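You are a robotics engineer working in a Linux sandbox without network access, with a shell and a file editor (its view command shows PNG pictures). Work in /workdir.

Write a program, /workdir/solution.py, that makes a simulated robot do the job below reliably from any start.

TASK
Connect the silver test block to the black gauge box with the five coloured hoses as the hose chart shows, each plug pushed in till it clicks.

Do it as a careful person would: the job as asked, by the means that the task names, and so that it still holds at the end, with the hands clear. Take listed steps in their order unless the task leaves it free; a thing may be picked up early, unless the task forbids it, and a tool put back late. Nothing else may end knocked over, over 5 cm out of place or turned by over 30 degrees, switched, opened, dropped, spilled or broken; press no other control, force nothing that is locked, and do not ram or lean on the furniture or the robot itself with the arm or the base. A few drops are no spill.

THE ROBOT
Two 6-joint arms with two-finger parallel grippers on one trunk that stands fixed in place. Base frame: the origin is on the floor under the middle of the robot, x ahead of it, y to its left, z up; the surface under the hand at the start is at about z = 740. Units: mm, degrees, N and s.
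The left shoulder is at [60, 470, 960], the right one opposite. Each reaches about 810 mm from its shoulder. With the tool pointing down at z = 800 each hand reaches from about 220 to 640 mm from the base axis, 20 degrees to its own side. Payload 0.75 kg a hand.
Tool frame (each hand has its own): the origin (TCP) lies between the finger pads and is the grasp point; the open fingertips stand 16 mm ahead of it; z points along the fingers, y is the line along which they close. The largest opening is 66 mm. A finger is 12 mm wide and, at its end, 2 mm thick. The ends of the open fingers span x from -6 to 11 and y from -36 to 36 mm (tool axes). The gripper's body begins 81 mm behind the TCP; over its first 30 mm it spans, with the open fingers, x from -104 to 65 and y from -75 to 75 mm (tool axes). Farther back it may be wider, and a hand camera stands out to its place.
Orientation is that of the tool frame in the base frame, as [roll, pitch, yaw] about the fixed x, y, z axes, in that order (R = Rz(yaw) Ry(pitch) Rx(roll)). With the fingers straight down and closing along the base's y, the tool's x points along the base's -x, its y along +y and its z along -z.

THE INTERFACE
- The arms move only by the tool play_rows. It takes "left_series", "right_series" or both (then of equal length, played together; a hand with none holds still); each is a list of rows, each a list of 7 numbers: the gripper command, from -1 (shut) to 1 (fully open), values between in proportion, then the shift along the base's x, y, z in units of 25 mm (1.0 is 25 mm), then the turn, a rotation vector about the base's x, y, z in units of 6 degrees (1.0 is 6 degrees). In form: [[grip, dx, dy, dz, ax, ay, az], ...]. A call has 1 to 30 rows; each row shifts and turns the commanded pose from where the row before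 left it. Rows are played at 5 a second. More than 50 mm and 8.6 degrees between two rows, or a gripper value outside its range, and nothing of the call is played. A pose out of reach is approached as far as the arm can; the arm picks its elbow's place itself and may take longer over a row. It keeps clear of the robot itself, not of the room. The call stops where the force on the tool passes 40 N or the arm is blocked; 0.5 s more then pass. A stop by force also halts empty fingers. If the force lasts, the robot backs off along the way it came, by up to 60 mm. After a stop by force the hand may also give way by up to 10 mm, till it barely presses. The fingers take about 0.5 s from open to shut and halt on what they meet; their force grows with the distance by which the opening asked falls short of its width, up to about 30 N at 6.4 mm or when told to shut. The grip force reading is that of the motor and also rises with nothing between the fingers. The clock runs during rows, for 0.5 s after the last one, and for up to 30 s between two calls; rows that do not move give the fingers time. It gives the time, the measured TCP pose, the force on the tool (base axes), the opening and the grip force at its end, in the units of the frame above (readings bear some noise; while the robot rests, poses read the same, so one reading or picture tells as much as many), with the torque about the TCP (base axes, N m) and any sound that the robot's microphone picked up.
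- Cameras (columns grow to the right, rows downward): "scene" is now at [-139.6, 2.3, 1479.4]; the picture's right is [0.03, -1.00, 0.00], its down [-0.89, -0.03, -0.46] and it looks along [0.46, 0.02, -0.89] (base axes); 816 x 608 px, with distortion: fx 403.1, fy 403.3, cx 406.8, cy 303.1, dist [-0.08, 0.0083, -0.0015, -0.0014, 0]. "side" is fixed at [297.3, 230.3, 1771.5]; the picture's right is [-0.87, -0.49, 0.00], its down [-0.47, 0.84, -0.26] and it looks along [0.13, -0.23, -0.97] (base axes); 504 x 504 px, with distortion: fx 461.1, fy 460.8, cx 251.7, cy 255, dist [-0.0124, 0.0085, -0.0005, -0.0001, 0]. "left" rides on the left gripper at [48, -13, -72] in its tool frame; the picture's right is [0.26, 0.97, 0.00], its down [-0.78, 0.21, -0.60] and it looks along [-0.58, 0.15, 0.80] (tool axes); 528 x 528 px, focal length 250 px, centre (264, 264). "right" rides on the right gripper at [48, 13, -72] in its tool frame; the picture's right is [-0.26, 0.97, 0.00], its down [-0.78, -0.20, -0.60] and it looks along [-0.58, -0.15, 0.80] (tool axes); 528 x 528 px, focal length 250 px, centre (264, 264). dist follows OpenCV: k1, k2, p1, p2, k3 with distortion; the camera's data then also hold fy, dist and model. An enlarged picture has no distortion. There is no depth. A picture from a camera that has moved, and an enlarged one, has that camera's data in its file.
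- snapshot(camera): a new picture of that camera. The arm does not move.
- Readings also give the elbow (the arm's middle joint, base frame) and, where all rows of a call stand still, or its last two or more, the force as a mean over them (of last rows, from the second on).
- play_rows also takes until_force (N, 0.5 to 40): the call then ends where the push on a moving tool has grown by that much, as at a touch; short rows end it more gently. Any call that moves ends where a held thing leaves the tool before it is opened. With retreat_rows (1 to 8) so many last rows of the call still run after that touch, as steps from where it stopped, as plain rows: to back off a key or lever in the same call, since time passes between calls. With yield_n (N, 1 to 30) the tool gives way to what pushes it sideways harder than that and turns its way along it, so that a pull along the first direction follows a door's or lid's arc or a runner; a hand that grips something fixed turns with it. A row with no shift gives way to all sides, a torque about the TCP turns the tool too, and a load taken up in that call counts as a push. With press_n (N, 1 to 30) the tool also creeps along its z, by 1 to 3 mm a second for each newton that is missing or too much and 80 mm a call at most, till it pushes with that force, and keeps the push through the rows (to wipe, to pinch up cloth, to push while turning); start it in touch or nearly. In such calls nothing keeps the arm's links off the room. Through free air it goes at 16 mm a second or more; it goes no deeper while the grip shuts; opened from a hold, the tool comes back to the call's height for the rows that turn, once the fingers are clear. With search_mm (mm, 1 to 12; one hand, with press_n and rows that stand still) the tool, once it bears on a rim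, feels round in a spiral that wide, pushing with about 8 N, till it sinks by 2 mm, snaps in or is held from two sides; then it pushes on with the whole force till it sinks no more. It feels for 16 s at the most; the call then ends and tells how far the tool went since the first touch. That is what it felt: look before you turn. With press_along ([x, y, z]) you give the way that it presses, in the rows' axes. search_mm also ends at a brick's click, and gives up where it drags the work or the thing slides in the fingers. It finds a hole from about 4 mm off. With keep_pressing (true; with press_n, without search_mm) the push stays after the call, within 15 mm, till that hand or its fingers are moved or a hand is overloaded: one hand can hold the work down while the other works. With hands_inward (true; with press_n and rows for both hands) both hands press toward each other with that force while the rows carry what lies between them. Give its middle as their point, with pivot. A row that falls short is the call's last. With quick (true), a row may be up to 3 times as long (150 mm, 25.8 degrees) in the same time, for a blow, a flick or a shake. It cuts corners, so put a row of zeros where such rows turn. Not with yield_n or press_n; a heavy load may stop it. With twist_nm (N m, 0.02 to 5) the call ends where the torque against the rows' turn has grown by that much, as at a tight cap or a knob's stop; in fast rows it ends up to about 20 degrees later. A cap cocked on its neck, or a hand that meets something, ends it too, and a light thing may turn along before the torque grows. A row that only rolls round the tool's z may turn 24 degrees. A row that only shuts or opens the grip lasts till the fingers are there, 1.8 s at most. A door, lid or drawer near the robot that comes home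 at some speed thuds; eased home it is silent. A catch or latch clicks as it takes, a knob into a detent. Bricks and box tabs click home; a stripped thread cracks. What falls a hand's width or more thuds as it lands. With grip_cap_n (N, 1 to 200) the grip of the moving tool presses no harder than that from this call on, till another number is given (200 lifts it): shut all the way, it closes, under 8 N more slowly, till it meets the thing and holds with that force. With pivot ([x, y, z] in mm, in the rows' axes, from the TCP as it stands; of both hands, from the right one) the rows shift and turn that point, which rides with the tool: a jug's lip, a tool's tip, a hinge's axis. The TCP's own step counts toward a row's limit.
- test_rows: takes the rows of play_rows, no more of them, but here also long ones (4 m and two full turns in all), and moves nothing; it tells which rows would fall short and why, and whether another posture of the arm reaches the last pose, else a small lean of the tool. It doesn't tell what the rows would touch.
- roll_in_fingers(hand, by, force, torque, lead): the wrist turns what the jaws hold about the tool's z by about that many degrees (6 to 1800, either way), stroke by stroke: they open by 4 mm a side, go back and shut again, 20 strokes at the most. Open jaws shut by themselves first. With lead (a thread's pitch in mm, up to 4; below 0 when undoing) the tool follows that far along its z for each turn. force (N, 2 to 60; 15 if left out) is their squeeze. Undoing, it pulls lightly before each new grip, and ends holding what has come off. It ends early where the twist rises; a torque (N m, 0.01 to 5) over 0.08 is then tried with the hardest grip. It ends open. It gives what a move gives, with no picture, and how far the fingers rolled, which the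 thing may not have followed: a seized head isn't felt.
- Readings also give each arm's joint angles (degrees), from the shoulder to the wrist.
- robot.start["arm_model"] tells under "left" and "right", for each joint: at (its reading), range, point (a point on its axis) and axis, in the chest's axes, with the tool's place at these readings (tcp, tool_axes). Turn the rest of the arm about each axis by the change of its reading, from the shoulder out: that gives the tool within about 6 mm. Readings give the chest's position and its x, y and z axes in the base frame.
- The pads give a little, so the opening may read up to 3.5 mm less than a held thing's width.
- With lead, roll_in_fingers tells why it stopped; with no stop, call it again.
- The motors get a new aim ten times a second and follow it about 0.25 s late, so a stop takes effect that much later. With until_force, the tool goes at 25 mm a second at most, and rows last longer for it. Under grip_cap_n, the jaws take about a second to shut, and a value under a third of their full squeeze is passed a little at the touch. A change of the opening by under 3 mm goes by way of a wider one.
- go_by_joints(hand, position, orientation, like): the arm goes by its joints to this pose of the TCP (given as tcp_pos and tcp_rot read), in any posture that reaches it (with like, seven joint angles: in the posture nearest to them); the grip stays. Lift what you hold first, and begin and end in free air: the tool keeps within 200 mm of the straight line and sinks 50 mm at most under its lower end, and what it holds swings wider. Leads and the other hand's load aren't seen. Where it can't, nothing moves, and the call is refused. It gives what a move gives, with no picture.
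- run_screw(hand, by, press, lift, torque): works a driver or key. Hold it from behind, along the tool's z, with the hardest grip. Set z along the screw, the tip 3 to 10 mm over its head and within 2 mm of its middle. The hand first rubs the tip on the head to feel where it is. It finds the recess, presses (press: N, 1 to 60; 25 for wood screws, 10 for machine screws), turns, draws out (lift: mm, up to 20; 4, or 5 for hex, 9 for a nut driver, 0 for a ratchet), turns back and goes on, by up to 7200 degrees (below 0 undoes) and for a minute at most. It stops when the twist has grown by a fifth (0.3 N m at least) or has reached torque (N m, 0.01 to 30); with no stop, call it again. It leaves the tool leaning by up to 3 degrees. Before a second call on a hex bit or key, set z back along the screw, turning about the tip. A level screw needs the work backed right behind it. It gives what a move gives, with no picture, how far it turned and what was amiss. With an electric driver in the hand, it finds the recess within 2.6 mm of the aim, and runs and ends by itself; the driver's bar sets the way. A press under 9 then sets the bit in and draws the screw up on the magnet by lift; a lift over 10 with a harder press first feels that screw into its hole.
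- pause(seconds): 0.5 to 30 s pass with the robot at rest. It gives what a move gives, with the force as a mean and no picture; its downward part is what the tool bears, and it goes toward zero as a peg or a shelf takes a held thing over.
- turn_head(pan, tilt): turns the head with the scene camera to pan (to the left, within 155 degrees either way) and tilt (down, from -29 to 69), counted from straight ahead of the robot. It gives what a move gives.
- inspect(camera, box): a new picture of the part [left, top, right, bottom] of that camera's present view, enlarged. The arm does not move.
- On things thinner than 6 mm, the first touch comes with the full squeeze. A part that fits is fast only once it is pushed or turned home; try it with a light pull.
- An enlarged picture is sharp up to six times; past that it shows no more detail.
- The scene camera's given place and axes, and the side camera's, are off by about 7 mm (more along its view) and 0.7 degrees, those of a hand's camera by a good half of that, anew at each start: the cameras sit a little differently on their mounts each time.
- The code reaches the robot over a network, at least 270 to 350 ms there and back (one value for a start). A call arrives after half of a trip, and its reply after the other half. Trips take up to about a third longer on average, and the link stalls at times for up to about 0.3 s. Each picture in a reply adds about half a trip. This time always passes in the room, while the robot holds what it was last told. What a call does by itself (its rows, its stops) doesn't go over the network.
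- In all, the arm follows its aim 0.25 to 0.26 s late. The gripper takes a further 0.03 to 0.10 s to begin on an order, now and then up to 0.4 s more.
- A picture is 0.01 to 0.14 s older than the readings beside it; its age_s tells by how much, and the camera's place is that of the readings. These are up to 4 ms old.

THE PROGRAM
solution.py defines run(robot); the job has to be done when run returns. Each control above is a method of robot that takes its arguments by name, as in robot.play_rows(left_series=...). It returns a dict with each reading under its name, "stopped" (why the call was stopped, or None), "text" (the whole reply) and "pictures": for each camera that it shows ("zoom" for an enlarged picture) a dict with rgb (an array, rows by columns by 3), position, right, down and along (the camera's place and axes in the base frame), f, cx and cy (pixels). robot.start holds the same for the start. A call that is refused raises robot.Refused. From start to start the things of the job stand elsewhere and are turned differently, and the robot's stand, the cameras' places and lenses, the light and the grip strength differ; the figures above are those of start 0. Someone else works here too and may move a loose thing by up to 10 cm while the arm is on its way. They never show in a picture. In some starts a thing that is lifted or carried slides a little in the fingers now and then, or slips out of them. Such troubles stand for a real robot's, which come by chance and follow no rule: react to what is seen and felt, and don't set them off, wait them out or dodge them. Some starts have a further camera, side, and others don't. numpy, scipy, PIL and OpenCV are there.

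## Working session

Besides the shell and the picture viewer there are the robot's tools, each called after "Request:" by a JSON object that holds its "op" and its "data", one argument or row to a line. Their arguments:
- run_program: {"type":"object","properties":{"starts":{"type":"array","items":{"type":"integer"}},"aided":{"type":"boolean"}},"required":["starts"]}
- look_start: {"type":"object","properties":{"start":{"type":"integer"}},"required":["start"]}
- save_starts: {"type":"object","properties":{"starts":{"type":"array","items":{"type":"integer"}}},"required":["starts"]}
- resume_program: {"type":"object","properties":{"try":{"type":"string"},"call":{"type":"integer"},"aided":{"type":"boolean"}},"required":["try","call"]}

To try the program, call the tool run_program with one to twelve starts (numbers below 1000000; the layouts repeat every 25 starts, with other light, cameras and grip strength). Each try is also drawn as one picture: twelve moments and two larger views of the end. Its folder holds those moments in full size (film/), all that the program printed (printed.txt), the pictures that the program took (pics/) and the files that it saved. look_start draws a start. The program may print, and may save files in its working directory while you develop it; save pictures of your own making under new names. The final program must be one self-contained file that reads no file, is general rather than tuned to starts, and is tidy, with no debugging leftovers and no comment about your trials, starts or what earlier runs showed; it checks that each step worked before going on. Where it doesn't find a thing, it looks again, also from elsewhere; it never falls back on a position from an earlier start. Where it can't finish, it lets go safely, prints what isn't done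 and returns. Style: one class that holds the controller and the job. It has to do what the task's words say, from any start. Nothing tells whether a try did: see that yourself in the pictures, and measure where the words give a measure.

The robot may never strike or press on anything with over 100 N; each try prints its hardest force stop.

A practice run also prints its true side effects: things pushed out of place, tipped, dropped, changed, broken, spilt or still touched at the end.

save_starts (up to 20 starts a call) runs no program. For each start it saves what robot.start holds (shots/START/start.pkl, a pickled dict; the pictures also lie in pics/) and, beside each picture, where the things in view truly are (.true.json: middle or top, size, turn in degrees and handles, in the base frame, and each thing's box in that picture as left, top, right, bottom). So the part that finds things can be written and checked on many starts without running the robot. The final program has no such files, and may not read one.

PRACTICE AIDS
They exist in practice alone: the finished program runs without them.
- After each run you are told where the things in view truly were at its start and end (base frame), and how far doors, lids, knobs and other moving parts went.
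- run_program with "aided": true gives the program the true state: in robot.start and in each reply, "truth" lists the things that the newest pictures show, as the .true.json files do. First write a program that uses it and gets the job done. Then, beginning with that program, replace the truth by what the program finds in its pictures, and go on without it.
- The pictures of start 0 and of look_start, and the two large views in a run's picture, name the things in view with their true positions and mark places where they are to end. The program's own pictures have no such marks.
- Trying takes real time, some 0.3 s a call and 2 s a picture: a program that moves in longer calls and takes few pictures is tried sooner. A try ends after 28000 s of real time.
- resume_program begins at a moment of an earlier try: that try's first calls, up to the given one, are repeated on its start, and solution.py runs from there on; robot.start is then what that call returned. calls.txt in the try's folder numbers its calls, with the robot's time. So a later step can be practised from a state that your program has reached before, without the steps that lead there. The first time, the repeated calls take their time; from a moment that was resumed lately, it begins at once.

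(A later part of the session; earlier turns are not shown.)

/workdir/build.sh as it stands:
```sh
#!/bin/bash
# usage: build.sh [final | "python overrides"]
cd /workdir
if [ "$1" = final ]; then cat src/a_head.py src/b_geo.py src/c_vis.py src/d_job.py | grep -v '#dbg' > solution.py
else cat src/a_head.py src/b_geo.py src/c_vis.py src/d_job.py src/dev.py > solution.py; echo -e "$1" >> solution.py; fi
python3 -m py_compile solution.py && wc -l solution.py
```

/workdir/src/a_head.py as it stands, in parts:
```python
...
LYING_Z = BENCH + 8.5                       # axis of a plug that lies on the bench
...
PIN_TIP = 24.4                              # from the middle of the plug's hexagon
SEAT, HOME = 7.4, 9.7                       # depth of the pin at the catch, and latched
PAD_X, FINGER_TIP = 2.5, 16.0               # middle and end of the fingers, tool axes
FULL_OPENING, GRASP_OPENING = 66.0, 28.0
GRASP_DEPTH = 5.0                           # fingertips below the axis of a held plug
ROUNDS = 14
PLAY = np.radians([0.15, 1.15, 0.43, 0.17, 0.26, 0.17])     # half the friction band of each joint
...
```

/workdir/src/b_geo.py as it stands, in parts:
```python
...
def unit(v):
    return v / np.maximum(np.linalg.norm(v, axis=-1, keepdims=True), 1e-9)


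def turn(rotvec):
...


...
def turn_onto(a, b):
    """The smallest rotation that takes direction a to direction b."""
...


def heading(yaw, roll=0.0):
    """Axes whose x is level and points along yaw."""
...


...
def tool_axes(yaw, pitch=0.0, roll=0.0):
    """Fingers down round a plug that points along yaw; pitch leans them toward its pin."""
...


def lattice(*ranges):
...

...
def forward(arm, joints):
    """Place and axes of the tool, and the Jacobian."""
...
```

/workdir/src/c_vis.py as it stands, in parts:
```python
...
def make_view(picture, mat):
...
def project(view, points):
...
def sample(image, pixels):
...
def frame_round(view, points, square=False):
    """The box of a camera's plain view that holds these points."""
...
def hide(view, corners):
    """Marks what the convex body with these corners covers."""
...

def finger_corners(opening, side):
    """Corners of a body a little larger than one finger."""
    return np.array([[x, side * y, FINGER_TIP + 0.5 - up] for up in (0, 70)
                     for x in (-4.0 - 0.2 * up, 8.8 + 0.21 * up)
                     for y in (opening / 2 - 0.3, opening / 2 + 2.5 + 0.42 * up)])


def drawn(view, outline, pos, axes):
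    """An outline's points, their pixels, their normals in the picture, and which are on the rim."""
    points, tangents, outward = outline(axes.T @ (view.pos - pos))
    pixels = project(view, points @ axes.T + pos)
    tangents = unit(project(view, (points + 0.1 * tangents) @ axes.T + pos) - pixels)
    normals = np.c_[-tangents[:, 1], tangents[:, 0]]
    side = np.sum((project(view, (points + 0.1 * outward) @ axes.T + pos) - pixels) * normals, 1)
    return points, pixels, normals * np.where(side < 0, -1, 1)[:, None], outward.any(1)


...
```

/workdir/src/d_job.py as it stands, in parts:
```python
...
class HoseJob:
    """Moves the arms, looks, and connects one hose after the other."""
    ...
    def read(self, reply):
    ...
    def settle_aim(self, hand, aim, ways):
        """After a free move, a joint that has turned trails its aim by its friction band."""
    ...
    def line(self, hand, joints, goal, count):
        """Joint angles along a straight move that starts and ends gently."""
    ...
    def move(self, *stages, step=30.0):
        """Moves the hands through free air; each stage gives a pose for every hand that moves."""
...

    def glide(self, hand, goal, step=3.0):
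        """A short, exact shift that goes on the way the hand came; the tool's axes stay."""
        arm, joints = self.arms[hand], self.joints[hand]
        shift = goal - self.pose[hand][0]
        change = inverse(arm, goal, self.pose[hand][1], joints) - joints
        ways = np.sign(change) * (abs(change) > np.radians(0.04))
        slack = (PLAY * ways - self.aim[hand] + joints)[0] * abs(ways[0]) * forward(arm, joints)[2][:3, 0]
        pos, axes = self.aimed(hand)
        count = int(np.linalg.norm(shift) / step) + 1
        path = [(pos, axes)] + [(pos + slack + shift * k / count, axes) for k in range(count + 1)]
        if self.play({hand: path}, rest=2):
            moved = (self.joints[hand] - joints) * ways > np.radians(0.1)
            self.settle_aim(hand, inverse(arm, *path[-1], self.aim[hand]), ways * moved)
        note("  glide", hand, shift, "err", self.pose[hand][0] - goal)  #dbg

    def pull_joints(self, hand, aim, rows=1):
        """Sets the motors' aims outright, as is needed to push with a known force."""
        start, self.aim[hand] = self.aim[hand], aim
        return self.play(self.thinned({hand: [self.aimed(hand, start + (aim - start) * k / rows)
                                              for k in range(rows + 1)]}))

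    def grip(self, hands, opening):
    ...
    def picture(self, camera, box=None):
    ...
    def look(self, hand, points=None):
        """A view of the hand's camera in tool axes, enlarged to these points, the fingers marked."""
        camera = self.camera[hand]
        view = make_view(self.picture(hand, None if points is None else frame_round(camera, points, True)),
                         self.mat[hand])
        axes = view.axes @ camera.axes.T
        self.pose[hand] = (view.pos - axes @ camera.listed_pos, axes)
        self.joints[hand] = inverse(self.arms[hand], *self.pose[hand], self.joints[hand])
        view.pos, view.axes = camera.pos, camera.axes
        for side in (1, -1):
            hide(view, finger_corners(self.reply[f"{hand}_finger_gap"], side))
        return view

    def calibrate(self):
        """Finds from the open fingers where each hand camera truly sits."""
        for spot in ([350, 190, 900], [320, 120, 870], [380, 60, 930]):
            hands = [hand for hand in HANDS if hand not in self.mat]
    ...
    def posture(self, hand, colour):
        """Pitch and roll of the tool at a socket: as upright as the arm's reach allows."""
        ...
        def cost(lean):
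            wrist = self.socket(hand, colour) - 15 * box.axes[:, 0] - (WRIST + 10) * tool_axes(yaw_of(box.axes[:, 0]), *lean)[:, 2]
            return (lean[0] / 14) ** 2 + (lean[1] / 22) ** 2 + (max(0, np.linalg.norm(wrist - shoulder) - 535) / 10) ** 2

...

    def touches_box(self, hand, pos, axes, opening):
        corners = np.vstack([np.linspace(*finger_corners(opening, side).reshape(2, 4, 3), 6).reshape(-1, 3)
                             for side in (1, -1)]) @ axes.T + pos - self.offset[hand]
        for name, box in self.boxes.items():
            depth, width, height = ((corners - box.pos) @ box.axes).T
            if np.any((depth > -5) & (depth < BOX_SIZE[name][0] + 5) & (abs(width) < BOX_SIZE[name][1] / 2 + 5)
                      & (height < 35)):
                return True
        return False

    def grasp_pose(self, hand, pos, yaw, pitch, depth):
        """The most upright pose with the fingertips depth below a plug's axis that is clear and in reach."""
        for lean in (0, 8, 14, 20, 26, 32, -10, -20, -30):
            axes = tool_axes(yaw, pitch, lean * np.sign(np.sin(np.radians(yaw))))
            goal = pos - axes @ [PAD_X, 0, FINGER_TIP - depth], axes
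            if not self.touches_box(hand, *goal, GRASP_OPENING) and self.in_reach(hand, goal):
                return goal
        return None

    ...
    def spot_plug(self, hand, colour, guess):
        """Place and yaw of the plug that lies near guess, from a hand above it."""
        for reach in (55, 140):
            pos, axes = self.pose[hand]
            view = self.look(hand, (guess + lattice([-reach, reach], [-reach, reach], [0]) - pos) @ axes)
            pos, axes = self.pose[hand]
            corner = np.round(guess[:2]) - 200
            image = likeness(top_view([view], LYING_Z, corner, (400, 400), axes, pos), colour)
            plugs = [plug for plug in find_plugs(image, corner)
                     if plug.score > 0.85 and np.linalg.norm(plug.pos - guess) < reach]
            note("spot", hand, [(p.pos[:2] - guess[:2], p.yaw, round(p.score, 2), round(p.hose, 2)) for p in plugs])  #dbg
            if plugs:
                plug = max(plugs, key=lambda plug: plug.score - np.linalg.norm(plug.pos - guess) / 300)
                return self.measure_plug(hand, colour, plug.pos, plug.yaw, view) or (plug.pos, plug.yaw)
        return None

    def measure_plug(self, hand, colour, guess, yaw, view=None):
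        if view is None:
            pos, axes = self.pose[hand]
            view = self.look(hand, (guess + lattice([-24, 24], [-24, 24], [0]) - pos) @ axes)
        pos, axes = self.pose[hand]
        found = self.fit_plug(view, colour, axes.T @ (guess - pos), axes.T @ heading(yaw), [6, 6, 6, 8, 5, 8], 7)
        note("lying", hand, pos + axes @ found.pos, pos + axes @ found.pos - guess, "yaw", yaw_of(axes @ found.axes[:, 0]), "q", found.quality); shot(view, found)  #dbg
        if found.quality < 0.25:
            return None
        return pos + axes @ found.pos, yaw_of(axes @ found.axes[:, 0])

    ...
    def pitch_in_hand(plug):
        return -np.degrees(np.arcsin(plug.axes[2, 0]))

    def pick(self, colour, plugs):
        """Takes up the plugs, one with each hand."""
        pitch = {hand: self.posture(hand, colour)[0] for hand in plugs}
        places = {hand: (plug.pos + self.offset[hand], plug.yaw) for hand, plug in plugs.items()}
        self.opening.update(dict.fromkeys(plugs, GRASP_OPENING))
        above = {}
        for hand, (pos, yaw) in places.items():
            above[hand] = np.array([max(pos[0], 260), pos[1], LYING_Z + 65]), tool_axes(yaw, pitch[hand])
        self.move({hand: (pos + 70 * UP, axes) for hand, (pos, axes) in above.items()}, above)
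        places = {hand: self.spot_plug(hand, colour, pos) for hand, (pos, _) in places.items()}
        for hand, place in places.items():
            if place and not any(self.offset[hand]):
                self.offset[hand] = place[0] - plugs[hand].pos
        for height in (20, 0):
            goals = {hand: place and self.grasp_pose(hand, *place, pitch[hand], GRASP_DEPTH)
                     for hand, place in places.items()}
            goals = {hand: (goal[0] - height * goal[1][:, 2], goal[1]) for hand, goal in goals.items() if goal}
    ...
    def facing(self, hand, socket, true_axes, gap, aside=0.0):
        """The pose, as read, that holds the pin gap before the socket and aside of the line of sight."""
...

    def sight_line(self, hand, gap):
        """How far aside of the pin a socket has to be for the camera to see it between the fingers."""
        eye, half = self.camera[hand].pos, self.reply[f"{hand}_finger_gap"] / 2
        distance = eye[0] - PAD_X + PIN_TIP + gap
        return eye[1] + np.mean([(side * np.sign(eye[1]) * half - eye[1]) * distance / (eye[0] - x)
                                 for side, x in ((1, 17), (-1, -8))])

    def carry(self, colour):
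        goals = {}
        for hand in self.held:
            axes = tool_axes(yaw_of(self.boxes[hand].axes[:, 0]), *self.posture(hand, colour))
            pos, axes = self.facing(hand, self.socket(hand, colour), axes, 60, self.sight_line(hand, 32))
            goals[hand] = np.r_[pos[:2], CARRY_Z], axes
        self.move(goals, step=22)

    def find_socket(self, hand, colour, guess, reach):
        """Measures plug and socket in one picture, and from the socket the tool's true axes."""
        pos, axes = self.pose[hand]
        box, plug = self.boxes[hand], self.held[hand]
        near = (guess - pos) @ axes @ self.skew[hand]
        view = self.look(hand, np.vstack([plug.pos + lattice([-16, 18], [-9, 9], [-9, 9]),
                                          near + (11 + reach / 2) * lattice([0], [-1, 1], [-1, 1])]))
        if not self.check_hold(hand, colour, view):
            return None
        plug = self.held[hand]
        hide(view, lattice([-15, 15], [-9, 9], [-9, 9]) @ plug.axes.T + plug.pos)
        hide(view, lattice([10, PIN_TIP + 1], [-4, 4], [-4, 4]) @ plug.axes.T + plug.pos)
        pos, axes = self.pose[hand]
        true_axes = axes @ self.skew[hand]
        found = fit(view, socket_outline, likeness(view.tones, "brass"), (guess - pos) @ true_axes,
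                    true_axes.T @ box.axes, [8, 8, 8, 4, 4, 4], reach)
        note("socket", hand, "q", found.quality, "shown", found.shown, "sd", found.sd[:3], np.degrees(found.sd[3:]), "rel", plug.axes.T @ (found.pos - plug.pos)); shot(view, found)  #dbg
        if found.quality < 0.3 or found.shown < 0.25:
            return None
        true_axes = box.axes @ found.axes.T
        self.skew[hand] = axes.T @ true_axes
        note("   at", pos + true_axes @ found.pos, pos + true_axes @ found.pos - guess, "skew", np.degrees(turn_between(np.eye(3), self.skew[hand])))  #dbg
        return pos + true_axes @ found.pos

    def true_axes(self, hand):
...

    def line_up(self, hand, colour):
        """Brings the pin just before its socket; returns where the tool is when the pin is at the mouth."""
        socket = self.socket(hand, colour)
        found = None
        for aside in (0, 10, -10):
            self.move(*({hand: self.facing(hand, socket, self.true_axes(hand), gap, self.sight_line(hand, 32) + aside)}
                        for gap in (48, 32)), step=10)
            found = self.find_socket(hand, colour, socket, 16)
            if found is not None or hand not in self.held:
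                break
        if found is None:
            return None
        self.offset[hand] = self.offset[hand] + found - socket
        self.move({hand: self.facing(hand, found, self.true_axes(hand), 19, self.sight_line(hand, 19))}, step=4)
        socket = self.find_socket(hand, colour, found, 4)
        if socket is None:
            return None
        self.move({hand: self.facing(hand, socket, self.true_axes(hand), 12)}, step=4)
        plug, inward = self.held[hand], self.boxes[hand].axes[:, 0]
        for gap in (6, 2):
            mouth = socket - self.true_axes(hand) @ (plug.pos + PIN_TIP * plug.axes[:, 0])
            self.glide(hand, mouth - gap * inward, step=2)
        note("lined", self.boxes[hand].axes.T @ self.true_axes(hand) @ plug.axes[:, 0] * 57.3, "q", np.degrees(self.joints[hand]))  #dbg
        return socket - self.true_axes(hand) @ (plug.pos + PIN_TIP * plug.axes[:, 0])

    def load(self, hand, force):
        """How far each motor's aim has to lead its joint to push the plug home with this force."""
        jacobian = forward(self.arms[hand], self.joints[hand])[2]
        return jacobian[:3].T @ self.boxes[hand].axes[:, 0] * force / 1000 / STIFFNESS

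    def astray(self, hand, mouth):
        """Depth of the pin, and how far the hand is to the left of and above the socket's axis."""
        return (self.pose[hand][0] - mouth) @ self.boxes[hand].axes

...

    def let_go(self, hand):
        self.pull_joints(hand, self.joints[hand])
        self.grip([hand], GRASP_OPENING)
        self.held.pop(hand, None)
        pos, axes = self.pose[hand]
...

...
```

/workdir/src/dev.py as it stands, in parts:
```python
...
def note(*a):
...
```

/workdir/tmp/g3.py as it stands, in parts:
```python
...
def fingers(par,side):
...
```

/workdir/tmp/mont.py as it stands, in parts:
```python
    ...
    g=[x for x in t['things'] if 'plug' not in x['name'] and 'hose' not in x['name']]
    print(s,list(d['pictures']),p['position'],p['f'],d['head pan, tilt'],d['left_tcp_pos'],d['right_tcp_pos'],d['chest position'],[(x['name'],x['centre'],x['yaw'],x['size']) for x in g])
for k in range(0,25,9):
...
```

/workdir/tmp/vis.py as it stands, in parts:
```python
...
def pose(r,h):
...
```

```bash
cd /workdir && cat src/a_head.py src/b_geo.py src/c_vis.py src/d_job.py src/dev.py > solution.py && cat >> solution.py <<'EOF'
def _run(self):
    self.read(self.robot.turn_head(pan=0, tilt=25))
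    cam = make_view(self.picture("scene"), 0)
    self.move({"right": (np.array([300,-400,1000.]), tool_axes(0))})
    self.grip(["left"], 14)
    P = np.array([380, 60, 1130.])
    ray = unit(P + [0,0,40] - cam.pos)
    for k, yaw in enumerate((90, 0)):
        base = turn_onto(np.array([1.,0,0]), ray) @ tool_axes(yaw)
        self.move({"left": (P, base)})
        pos, axes = self.pose["left"]
        self.picture("scene", frame_round(cam, lattice([-110,70],[-75,75],[20,-130]) @ axes.T + pos, True))
        note("pose", pos, axes)
HoseJob.run = _run
EOF
```

```text
(no output)
```

Request:
{"op": "run_program", "data": {
  "starts": [0],
  "aided": true
}}

```text
start 0: the program ran to its end; ended at 12 s after 8 calls; force stops 0; side effects: none; picture: runs/021_start0/film.png
truly, at the start (base frame, mm): blue test hose middle [419.0, 43.0, 743.0]; blue test plug middle [413.0, 317.0, 749.0], turned 9.0 degrees; blue test plug middle [413.0, -231.0, 749.0], turned 169.0 degrees; green test hose middle [271.0, -36.0, 743.0]; green test plug middle [274.0, 238.0, 749.0], turned 170.0 degrees; green test plug middle [268.0, -310.0, 749.0], turned 0.0 degrees; red test hose middle [396.0, -43.0, 743.0]; red test plug middle [402.0, 232.0, 749.0], turned 162.0 degrees; red test plug middle [397.0, -317.0, 749.0], turned 173.0 degrees; yellow test hose middle [449.0, -39.0, 743.0]; yellow test plug middle [458.0, 235.0, 749.0], turned -1.0 degrees; yellow test plug middle [441.0, -313.0, 749.0], turned 1.0 degrees; white test hose middle [328.0, 29.0, 743.0]; white test plug middle [327.0, 304.0, 749.0], turned 171.0 degrees; white test plug middle [329.0, -244.0, 749.0], turned 1.0 degrees; black gauge box middle [551.0, -132.0, 776.0], turned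 -82.0 degrees
truly, at the end (base frame, mm): blue test hose middle [419.0, 43.0, 743.0]; blue test plug middle [413.0, 317.0, 749.0], turned 9.0 degrees; blue test plug middle [413.0, -231.0, 749.0], turned 169.0 degrees; green test hose middle [271.0, -36.0, 743.0]; green test plug middle [274.0, 238.0, 749.0], turned 170.0 degrees; green test plug middle [268.0, -310.0, 749.0], turned 0.0 degrees; red test hose middle [396.0, -43.0, 743.0]; red test plug middle [402.0, 232.0, 749.0], turned 162.0 degrees; red test plug middle [397.0, -317.0, 749.0], turned 173.0 degrees; yellow test hose middle [449.0, -39.0, 743.0]; yellow test plug middle [458.0, 235.0, 749.0], turned -1.0 degrees; yellow test plug middle [441.0, -313.0, 749.0], turned 1.0 degrees; white test hose middle [328.0, 29.0, 743.0]; white test plug middle [327.0, 304.0, 749.0], turned 171.0 degrees; white test plug middle [329.0, -244.0, 749.0], turned 1.0 degrees; blue check valve middle [360.0, -377.0, 755.0], turned 90.0 degrees
```

```bash
cd /workdir && ls runs/021_start0/pics && cat runs/021_start0/dbg.txt && python3 tmp/m.py runs/021_start0/pics 2 800 $(ls runs/021_start0/pics | grep zoom.png | cut -c1-3)
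```

```text
000_left.json
000_left.png
000_right.json
000_right.png
000_scene.json
000_scene.png
000_side.json
000_side.png
002_scene.json
002_scene.png
007_zoom.json
007_zoom.png
009_zoom.json
009_zoom.png
  5.5   move right [ 300. -400. 1000.] err [-0.7 -0.1  6.4] [ 0.7 -0.2 -0.2]
  9.7   move left [ 380.   60. 1130.] err [-39.1  60.6 -42.6] [-17.53 -17.91 -58.42]
  9.7 pose [ 340.9  120.6 1087.4] [[-0.81 -0.54 -0.23]
 [-0.58  0.81  0.14]
 [ 0.11  0.24 -0.96]]
 11.7   move left [ 380.   60. 1130.] err [-40.   61.1 -42.1] [ 21.45 -23.78  22.69]
 11.7 pose [ 340.   121.1 1087.9] [[-0.81 -0.53 -0.24]
 [-0.57  0.81  0.14]
 [ 0.12  0.25 -0.96]]
```

View /workdir/tmp/a.png

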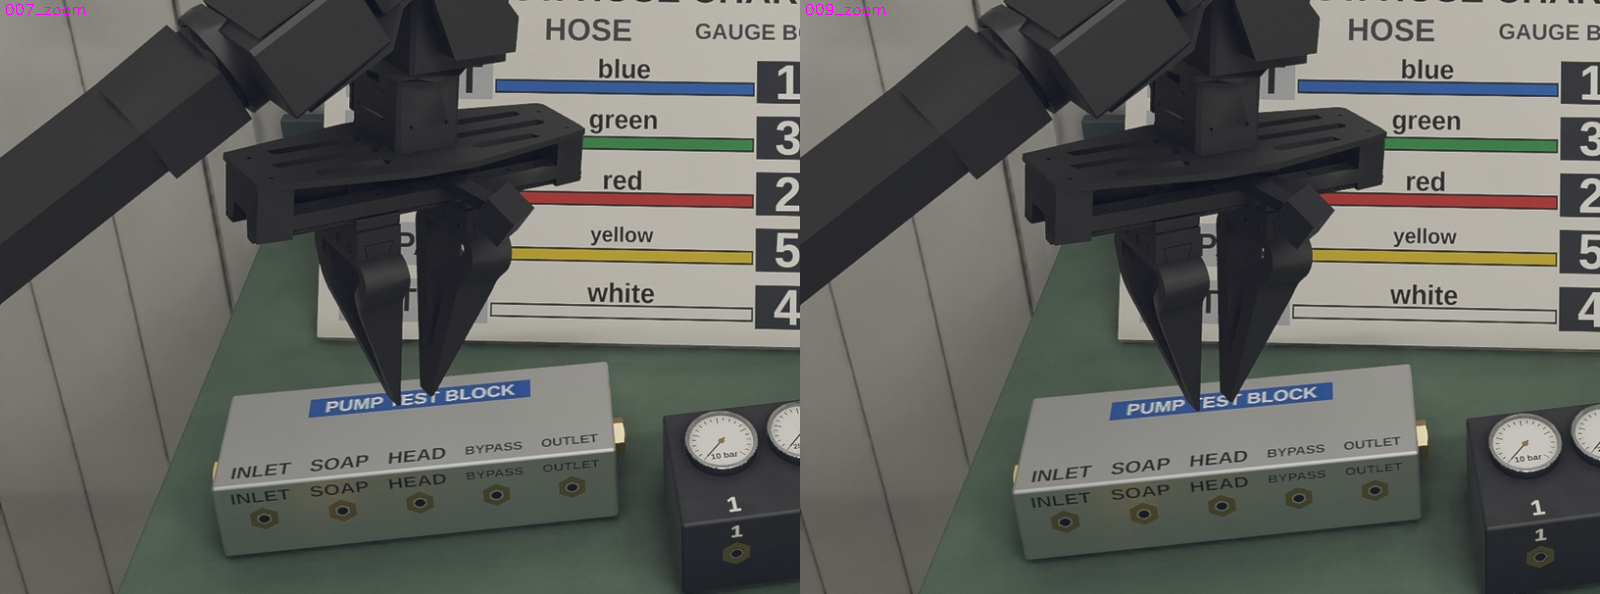

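```bash
cd /workdir && grep -n "" runs/021_start0/calls.txt | cut -c1-250 | tail -6; cat src/a_head.py src/b_geo.py src/c_vis.py src/d_job.py src/dev.py > solution.py && cat >> solution.py <<'EOF'
def _run(self):
    self.grip(["left"], 14)
    self.move({"right": (np.array([380,-130,900.]), tool_axes(80, 45)), "left": (np.array([380,130,900.]), tool_axes(0))})
    for k, yaw in enumerate((0, 45, 90)):
        self.move({"left": (np.array([380,130,900.]), tool_axes(yaw))})
        cam = make_view(self.picture("right"), 0)
        pos, axes = self.pose["left"]
        self.picture("right", frame_round(cam, lattice([-60,60],[-40,40],[30,-120]) @ axes.T + pos, True))
        note("pose", pos, axes)
HoseJob.run = _run
EOF
```

```text
3:3 5.5 s play_rows
4:4 6.9 s play_rows
5:5 9.7 s play_rows
6:6 10.0 s inspect
7:7 11.7 s play_rows
8:8 12.1 s inspect
```

Request:
{"op": "run_program", "data": {
  "starts": [0],
  "aided": true
}}

```text
start 0: the program ran to its end; ended at 17 s after 11 calls; force stops 0; side effects: none; picture: runs/022_start0/film.png
truly, at the start (base frame, mm): blue test hose middle [419.0, 43.0, 743.0]; blue test plug middle [413.0, 317.0, 749.0], turned 9.0 degrees; blue test plug middle [413.0, -231.0, 749.0], turned 169.0 degrees; green test hose middle [271.0, -36.0, 743.0]; green test plug middle [274.0, 238.0, 749.0], turned 170.0 degrees; green test plug middle [268.0, -310.0, 749.0], turned 0.0 degrees; red test hose middle [396.0, -43.0, 743.0]; red test plug middle [402.0, 232.0, 749.0], turned 162.0 degrees; red test plug middle [397.0, -317.0, 749.0], turned 173.0 degrees; yellow test hose middle [449.0, -39.0, 743.0]; yellow test plug middle [458.0, 235.0, 749.0], turned -1.0 degrees; yellow test plug middle [441.0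, -313.0, 749.0], turned 1.0 degrees; white test hose middle [328.0, 29.0, 743.0]; white test plug middle [327.0, 304.0, 749.0], turned 171.0 degrees; white test plug middle [329.0, -244.0, 749.0], turned 1.0 degrees; black gauge box middle [551.0, -132.0, 776.0], turned -82.0 degrees
truly, at the end (base frame, mm): blue test hose middle [419.0, 43.0, 743.0]; blue test plug middle [413.0, 317.0, 749.0], turned 9.0 degrees; blue test plug middle [413.0, -231.0, 749.0], turned 169.0 degrees; green test hose middle [271.0, -36.0, 743.0]; green test plug middle [274.0, 238.0, 749.0], turned 170.0 degrees; green test plug middle [268.0, -310.0, 749.0], turned 0.0 degrees; red test hose middle [396.0, -43.0, 743.0]; red test plug middle [402.0, 232.0, 749.0], turned 162.0 degrees; red test plug middle [397.0, -317.0, 749.0], turned 173.0 degrees; yellow test hose middle [449.0, -39.0, 743.0]; yellow test plug middle [458.0, 235.0, 749.0], turned -1.0 degrees; yellow test plug middle [441.0, -313.0, 749.0], turned 1.0 degrees; white test hose middle [328.0, 29.0, 743.0]; white test plug middle [327.0, 304.0, 749.0], turned 171.0 degrees; white test plug middle [329.0, -244.0, 749.0], turned 1.0 degrees; black gauge box middle [551.0, -132.0, 776.0], turned -82.0 degrees
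```

```bash
cd /workdir && cat runs/022_start0/dbg.txt && python3 tmp/m.py runs/022_start0/pics 3 620 $(ls runs/022_start0/pics | grep zoom.png | cut -c1-3)
```

```text
  6.0   move right [ 380. -130.  900.] err [-2.4 -2.3 -3.9] [-0.11  1.61  0.55]
  6.0   move left [380. 130. 900.] err [-0.9  2.9 -4.2] [0.2 0.2 0.1]
  7.5   move left [380. 130. 900.] err [-1.5 -0.2 -2.3] [ 0.2  0.3 -0.4]
  7.5 pose [378.5 129.8 897.7] [[-1.    0.01 -0.01]
 [ 0.01  1.    0.  ]
 [ 0.01  0.   -1.  ]]
 11.6   move left [380. 130. 900.] err [2.  1.2 1.3] [ 1.06 -0.78  0.  ]
 11.6 pose [382.  131.2 901.3] [[-0.71 -0.71  0.01]
 [-0.71  0.71  0.02]
 [-0.02  0.   -1.  ]]
 15.8   move left [380. 130. 900.] err [-0.8 -1.3  2.7] [ 0.8 -0.5  0.2]
 15.8 pose [379.2 128.7 902.7] [[ 0.   -1.    0.01]
 [-1.   -0.    0.01]
 [-0.01 -0.01 -1.  ]]
```

View /workdir/tmp/a.png

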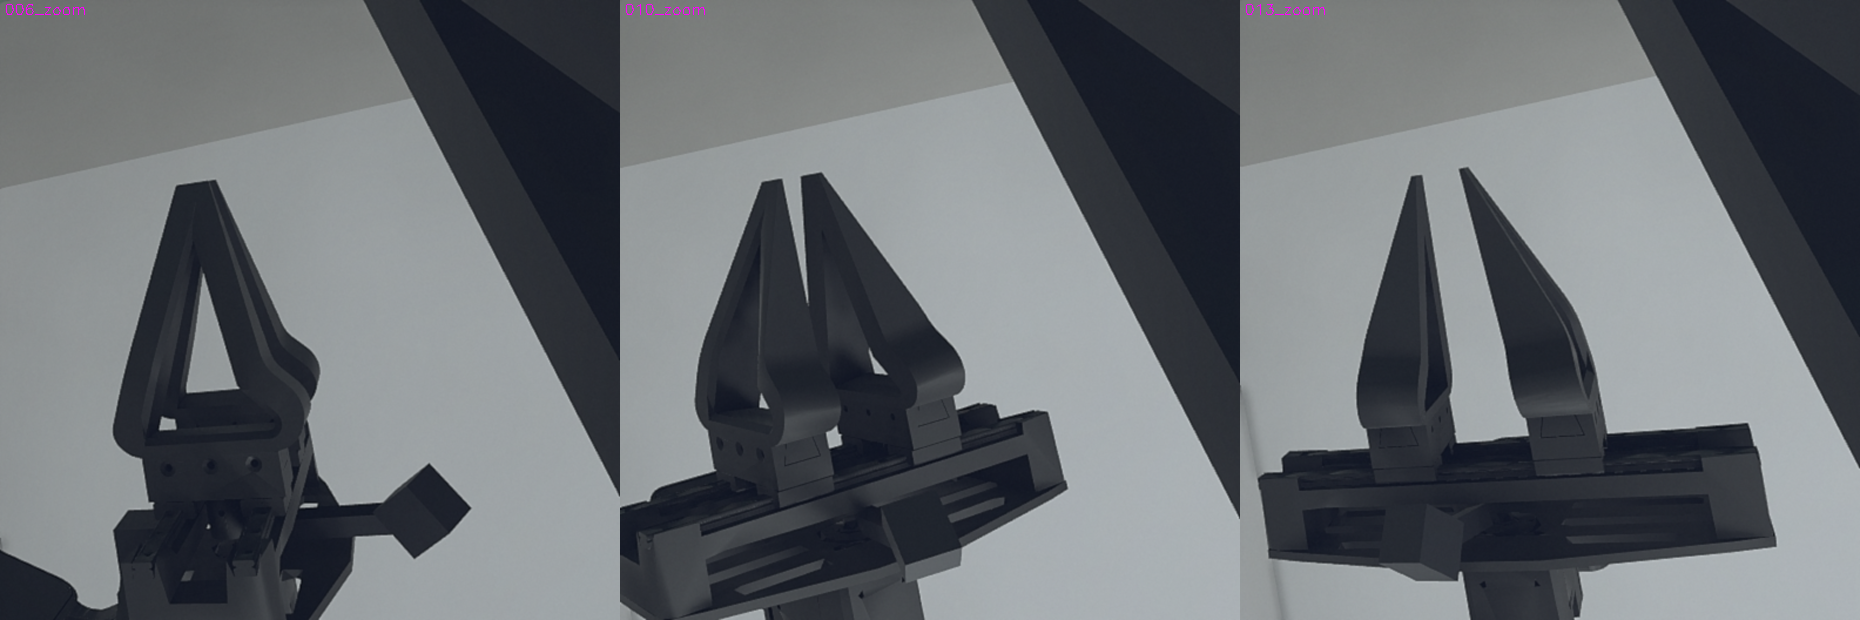

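```bash
cd /workdir && cat > tmp/fr.py <<'EOF'
import sys,json,pickle,cv2,numpy as np
exec(open('src/a_head.py').read()+open('src/b_geo.py').read()+open('src/c_vis.py').read().replace('note(','print('))
am,log=pickle.load(open('runs/022_start0/log.pkl','rb'))
poses=[];last=None
for n,kw,r in log:
    if 'left_tcp_pos' in r: last=r
    if n=='inspect': poses.append((np.array(last['left_tcp_pos']),Rotation.from_euler('xyz',last['left_tcp_rot'],degrees=True).as_matrix()))
outs=[]
for name,(pos,ax),mode in zip(('006','013'),(poses[0],poses[2]),(0,1)):
    j=json.load(open(f'runs/022_start0/pics/{name}_zoom.json')); im=cv2.imread(f'runs/022_start0/pics/{name}_zoom.png')
    v=make_view(dict(j,rgb=im),0)
    print('cam in tool',ax.T@(v.pos-pos))
    a=np.arange(-60,60,1/6); z=np.arange(-90,40,1/6)
    Z,A=np.meshgrid(z,a,indexing='ij')
    P=np.stack([A,np.full_like(A,-12),Z],-1) if mode==0 else np.stack([np.full_like(A,8),A,Z],-1)
    o=sample(im,project(v,P@ax.T+pos)); o=np.clip(255*(o/255)**0.6,0,255).astype('uint8')
    for k in range(-60,60,10): cv2.line(o,((k+60)*6,0),((k+60)*6,780),(0,200,255),1); cv2.putText(o,str(k),((k+60)*6+2,12),0,0.4,(255,0,255))
    for k in range(-90,40,10): cv2.line(o,(0,(k+90)*6),(720,(k+90)*6),(0,200,255),1); cv2.putText(o,str(k),(2,(k+90)*6+12),0,0.4,(255,0,255))
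    outs.append(o)
cv2.imwrite('tmp/a.png',np.hstack(outs))
EOF
python3 tmp/fr.py
```

```text
cam in tool [  24.98575319 -344.51981481  -18.47212334]
cam in tool [342.49084461  28.24190415 -17.83076584]
```

View /workdir/tmp/a.png

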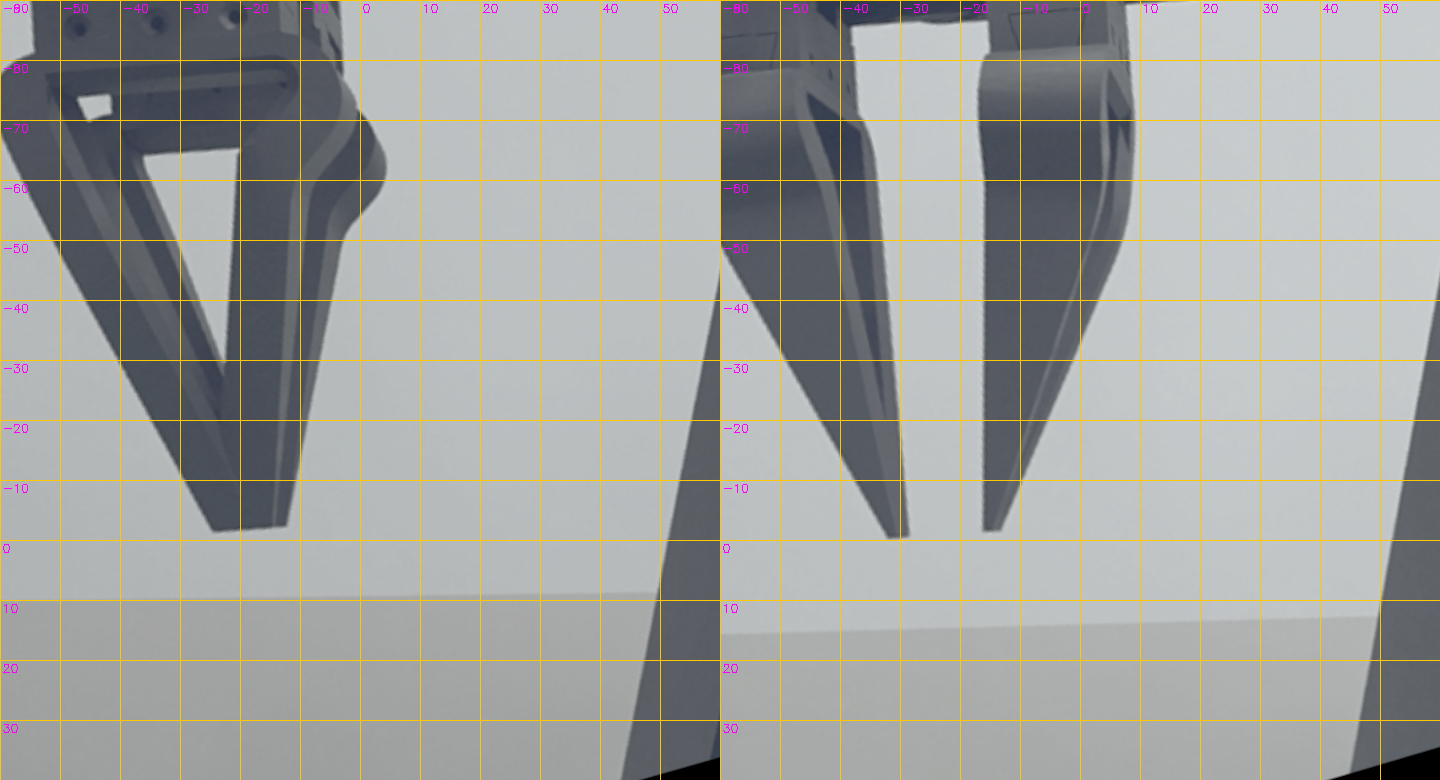

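```bash
cd /workdir; for r in 009 013 015 016 017 018; do d=$(ls -d runs/${r}_* | head -1); echo == $d; python3 - <<EOF
import pickle,numpy as np,os
from scipy.spatial.transform import Rotation as R
p='$d/log.pkl'
if os.path.exists(p):
    L=pickle.load(open(p,'rb'))
    if isinstance(L,tuple): L=L[1]
    rs=[e[-1] for e in L if isinstance(e[-1],dict) and 'left_tcp_pos' in e[-1]]
    for i,r in enumerate(rs):
        if r.get('heard') or i%max(1,len(rs)//5)==0:
            print(i,r['t'],[(h,r[h+'_tcp_pos'],np.round(np.degrees(np.arcsin(R.from_euler('xyz',r[h+'_tcp_rot'],degrees=True).as_matrix()[:2,2])),0).tolist()) for h in ('left','right')],r.get('heard'))
EOF
done 2>&1 | cut -c1-200
```

```text
== runs/009_start0
== runs/013_start0
0 57.6 [('left', [480.7, 120.8, 780.3], [1.0, 0.0]), ('right', [478.4, -250.2, 781.2], [-0.0, -0.0])] None
6 72.0 [('left', [515.6, 120.4, 782.1], [2.0, 0.0]), ('right', [478.8, -250.0, 783.0], [0.0, 0.0])] None
12 91.3 [('left', [519.4, 115.0, 781.3], [2.0, 0.0]), ('right', [479.2, -249.5, 784.3], [0.0, -0.0])] None
18 107.5 [('left', [524.2, 114.5, 806.4], [2.0, -0.0]), ('right', [480.0, -252.7, 790.9], [1.0, 0.0])] None
24 122.1 [('left', [526.4, 113.3, 813.7], [3.0, -0.0]), ('right', [504.7, -249.7, 788.2], [-0.0, -1.0])] None
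30 137.4 [('left', [526.8, 113.0, 816.0], [3.0, -0.0]), ('right', [513.3, -248.9, 793.2], [1.0, 0.0])] None
== runs/015_start0
0 140.1 [('left', [527.1, 113.1, 816.2], [3.0, -0.0]), ('right', [510.9, -247.1, 798.3], [3.0, 1.0])] None
1 142.6 [('left', [527.2, 113.1, 816.5], [3.0, -1.0]), ('right', [509.9, -249.7, 789.8], [2.0, 0.0])] None
2 144.1 [('left', [527.1, 113.2, 816.6], [3.0, -1.0]), ('right', [509.9, -250.2, 790.0], [1.0, 0.0])] None
== runs/016_start0
== runs/017_start0
== runs/018_start0
0 0.0 [('left', [316.8, 158.5, 1075.0], [-0.0, 1.0]), ('right', [318.8, -153.4, 1019.7], [-1.0, -1.0])] None
27 48.5 [('left', [393.2, 281.3, 842.8], [1.0, 2.0]), ('right', [325.6, -287.5, 852.1], [3.0, -11.0])] None
54 97.0 [('left', [485.5, 123.4, 846.4], [-1.0, 0.0]), ('right', [479.4, -250.0, 849.0], [12.0, 3.0])] None
81 142.7 [('left', [485.8, 122.5, 848.0], [-1.0, -0.0]), ('right', [477.3, -252.8, 839.5], [11.0, 3.0])] None
108 189.7 [('left', [531.8, 134.3, 837.5], [17.0, -6.0]), ('right', [530.6, -64.6, 850.2], [21.0, -5.0])] None
135 236.1 [('left', [534.9, 134.6, 831.3], [17.0, -6.0]), ('right', [520.8, -60.4, 845.2], [19.0, -4.0])] None
```

```bash
cd /workdir && cp -r src tmp/src_v1 && python3 - <<'EOF'
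import re
def sub(path, old, new):
    s=open(path).read(); assert s.count(old)==1,(old,s.count(old)); open(path,'w').write(s.replace(old,new))
def cut(path, start, end, new):
    s=open(path).read(); i=s.index(start); j=s.index(end,i); open(path,'w').write(s[:i]+new+s[j:])
H,V,J='src/a_head.py','src/c_vis.py','src/d_job.py'
sub(H,'GRASP_DEPTH = 5.0 ','GRASP_BACK = 1.5                            # pads behind the middle of the hexagon\nPITCH = 22.0                                # lean of the tool that keeps the fingers off the box\nGRASP_DEPTH = 5.0 ')
cut(V,'def finger_corners','def drawn','''def finger_corners(opening, side):
    """Corners of one finger, tool axes."""
    return np.array([[x, side * y, FINGER_TIP - up] for up in (0, 70)
                     for x in (-3.5 - 0.38 * up, 8.5 + 0.21 * up)
                     for y in (opening / 2 + 0.2 + 0.05 * up, opening / 2 + 2.5 + 0.4 * up)])


''')
cut(J,'    def glide','    def pull_joints','''    def joint_step(self, hand, shift):
        """The joints' part in a short shift; rather than turn the shoulder back, the tool tilts."""
        jacobian = forward(self.arms[hand], self.joints[hand])[2] * np.c_[[1, 1, 1, 40, 40, 40]]
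        change = np.linalg.lstsq(jacobian, np.r_[shift, 0, 0, 0], rcond=1e-3)[0]
        if change[1] * (self.aim[hand] - self.joints[hand])[1] < 0:
            change = np.linalg.lstsq(jacobian * [1, 0, 1, 1, 1, 1], np.r_[shift, 0, 0, 0], rcond=1e-3)[0]
        return change

    def step_aim(self, hand, change):
        """The aims that turn the joints by change against their friction, and the ways they turn."""
        joints = self.joints[hand]
        ways = np.sign(change) * (abs(change) > np.radians(0.03))
        return np.where(ways != 0, joints + change + PLAY * ways, self.aim[hand]), ways

    def glide(self, hand, goal):
        """A short, exact shift through free air."""
        shift = goal - self.pose[hand][0]
        aim, ways = self.step_aim(hand, self.joint_step(hand, shift))
        if self.pull_joints(hand, aim, int(np.linalg.norm(shift) / 3) + 1):
            self.settle_aim(hand, aim, ways)
        note("  glide", hand, shift @ self.boxes[hand].axes, "err", (self.pose[hand][0] - goal) @ self.boxes[hand].axes, ways.astype(int))  #dbg

''')
sub(J,'''        view.pos, view.axes = camera.pos, camera.axes
        for side in (1, -1):
            hide(view, finger_corners(self.reply[f"{hand}_finger_gap"], side))
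        return view
''','''        view.pos, view.axes = camera.pos, camera.axes
        return view

    def hide_fingers(self, view, hand):
        for side in (1, -1):
            hide(view, finger_corners(self.reply[f"{hand}_finger_gap"], side))
        return view
''')
sub(J,'enlarged to these points, the fingers marked.','enlarged to these points.')
sub(J,'''            view = self.look(hand, (guess + lattice([-reach, reach], [-reach, reach], [0]) - pos) @ axes)
''','''            view = self.look(hand, (guess + lattice([-reach, reach], [-reach, reach], [0]) - pos) @ axes)
            self.hide_fingers(view, hand)
''')
sub(J,'''            view = self.look(hand, (guess + lattice([-24, 24], [-24, 24], [0]) - pos) @ axes)
''','''            view = self.hide_fingers(self.look(hand, (guess + lattice([-24, 24], [-24, 24], [0]) - pos) @ axes), hand)
''')
cut(J,'            return (lean[0] / 14)','    def touches_box','''            return (((lean[0] - PITCH) / 6) ** 2 + (lean[1] / 18) ** 2
                    + (max(0, np.linalg.norm(wrist - shoulder) - 525) / 10) ** 2)

        return min(lattice(np.arange(PITCH, 33, 2), range(-42, 43, 2)), key=cost)

''')
sub(J,'goal = pos - axes @ [PAD_X, 0, FINGER_TIP - depth], axes','goal = pos - GRASP_BACK * heading(yaw)[:, 0] - axes @ [PAD_X, 0, FINGER_TIP - depth], axes')
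sub(J,'return -np.degrees(np.arcsin(plug.axes[2, 0]))','return np.degrees(np.arcsin(plug.axes[2, 0]))')
sub(J,'''            above[hand] = np.array([max(pos[0], 260), pos[1], LYING_Z + 65]), tool_axes(yaw, pitch[hand])
''','''            axes = tool_axes(yaw, pitch[hand])
            above[hand] = np.array([max(pos[0], 260), pos[1], LYING_Z + 60]) + 15 * axes[:, 0] * [1, 1, 0], axes
''')
cut(J,'    def sight_line','    def carry','''    def sight_line(self, hand):
        """How far aside of the pin a socket has to be for the camera to see it between the fingers."""
        eye = self.camera[hand].pos[1]
        return np.sign(eye) * np.clip(22 - 2.1 * abs(eye), -10, 0)

''')
sub(J,'self.sight_line(hand, 32))\n            goals','self.sight_line(hand))\n            goals')
sub(J,'def find_socket(self, hand, colour, guess, reach):','def find_socket(self, hand, colour, guess, spread, reach):')
sub(J,'''        hide(view, lattice([-15, 15], [-9, 9], [-9, 9]) @ plug.axes.T + plug.pos)
        hide(view, lattice([10, PIN_TIP + 1], [-4, 4], [-4, 4]) @ plug.axes.T + plug.pos)
''','''        self.hide_fingers(view, hand)
        for length, radius in ((13.0, 8.7), (PIN_TIP, 3.2)):
            hide(view, np.array([heading(0, roll) @ [x, 0, radius] for x in (0, length)
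                                 for roll in range(0, 360, 30)]) @ plug.axes.T + plug.pos)
''')
sub(J,'true_axes.T @ box.axes, [8, 8, 8, 4, 4, 4], reach)','true_axes.T @ box.axes, [spread] * 3 + [min(spread / 2, 4)] * 3, reach)')
cut(J,'    def line_up','    def load','''    def mouth(self, hand, socket):
        """Where the tool is when the pin is at the mouth of the socket."""
        plug = self.held[hand]
        return socket - self.true_axes(hand) @ (plug.pos + PIN_TIP * plug.axes[:, 0])

    def line_up(self, hand, colour):
        """Brings the pin just before its socket, and returns where that is."""
        guess, inward = self.socket(hand, colour), self.boxes[hand].axes[:, 0]
        socket = None
        for aside in (0, 10, -10):
            self.move(*({hand: self.facing(hand, guess, self.true_axes(hand), gap, self.sight_line(hand) + aside)}
                        for gap in (52, 38)), step=10)
            socket = self.find_socket(hand, colour, guess, 10, 16)
            if socket is not None or hand not in self.held:
                break
        if socket is None:
            return None
        self.offset[hand] = self.offset[hand] + socket - guess
        self.move({hand: self.facing(hand, socket, self.true_axes(hand), 22, 0.6 * self.sight_line(hand))}, step=4)
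        socket = self.find_socket(hand, colour, socket, 3, 4)
        if socket is None:
            return None
        self.move({hand: self.facing(hand, socket, self.true_axes(hand), 14)}, step=4)
        self.glide(hand, self.mouth(hand, socket) - 10 * inward)
        closer = self.find_socket(hand, colour, socket, 1.2, 0)
        if hand not in self.held:
            return None
        socket = socket if closer is None else closer
        for gap in (7, 4.5, 2.5, 1):
            self.glide(hand, self.mouth(hand, socket) - gap * inward)
        note("lined", self.boxes[hand].axes.T @ self.true_axes(hand) @ self.held[hand].axes[:, 0] * 57.3, "q", np.degrees(self.joints[hand]))  #dbg
        return socket

''')
cut(J,'    def astray','    def let_go','''    def astray(self, hand, socket):
        """Depth of the pin, and how far it is to the left of and above the socket's axis."""
        return (self.pose[hand][0] - self.mouth(hand, socket)) @ self.boxes[hand].axes

    def slide_in(self, hand, socket):
        """Slides the pin in as far as the catch with a few newtons; False if it meets the rim."""
        inward, clicks = self.boxes[hand].axes[:, 0], self.clicks
        force, short = 0.0, 0.0
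        for _ in range(14):
            depth = self.astray(hand, socket)[0]
            change = self.joint_step(hand, (2 - 0.9 * short) * inward)
            force += 0.8 * short
            aim = self.aim[hand] + change if short else self.step_aim(hand, change)[0]
            if not self.pull_joints(hand, aim + self.load(hand, 0.8 * short)):
                break
            short = np.clip(2 + depth - self.astray(hand, socket)[0], 0.01, 2)
            note("  slide F %.1f" % force, self.astray(hand, socket), "lead", np.degrees(self.aim[hand] - self.joints[hand]), self.reply[hand + "_ft_force"], self.reply.get("heard") or "")  #dbg
            if self.clicks > clicks or force > 6 or self.astray(hand, socket)[0] > SEAT + 2 - 1.75 * short:
                break
        return self.astray(hand, socket)[0] > SEAT - 3

    def press_home(self, hand, socket):
        """Raises the push step by step till the catch clicks."""
        clicks, start = self.clicks, self.astray(hand, socket)[0]
        for _ in range(8):
            change = self.joint_step(hand, 0.4 * self.boxes[hand].axes[:, 0])
            moving = self.pull_joints(hand, self.aim[hand] + change + self.load(hand, 2))
            note("  press", self.astray(hand, socket), "lead", np.degrees(self.aim[hand] - self.joints[hand]), self.reply[hand + "_ft_force"], self.reply.get("heard") or "")  #dbg
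            if self.clicks > clicks or not moving or self.astray(hand, socket)[0] > start + 6:
                break
        self.pull_joints(hand, self.joints[hand])

    def plug_in(self, hand, colour):
        """Latches the held plug in its socket and lets go of it; False if that did not work."""
        for _ in range(3):
            socket = self.line_up(hand, colour)
            if socket is None:
                return False
            clicks = self.clicks
            seated = self.slide_in(hand, socket)
            for again in range(2 * seated):
                if self.clicks > clicks:
                    break
                if again:
                    self.grip([hand], 24)
                    self.grip([hand], 0)
                self.press_home(hand, socket)
            self.pull_joints(hand, self.joints[hand])
            note("RESULT", colour, hand, "lean", self.posture(hand, colour), "seated", seated, "click", self.clicks > clicks, self.astray(hand, socket))  #dbg
            self.find_socket(hand, colour, socket, 1.5, 0)  #dbg
            if self.clicks > clicks:
                self.latched.add((colour, hand))
                self.let_go(hand)
                return True
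            self.move({hand: (self.mouth(hand, socket) - 25 * self.boxes[hand].axes[:, 0], self.pose[hand][1])}, step=6)
        return False

''')
EOF
./build.sh "ROUNDS=1"
```

```text
1057 solution.py
```

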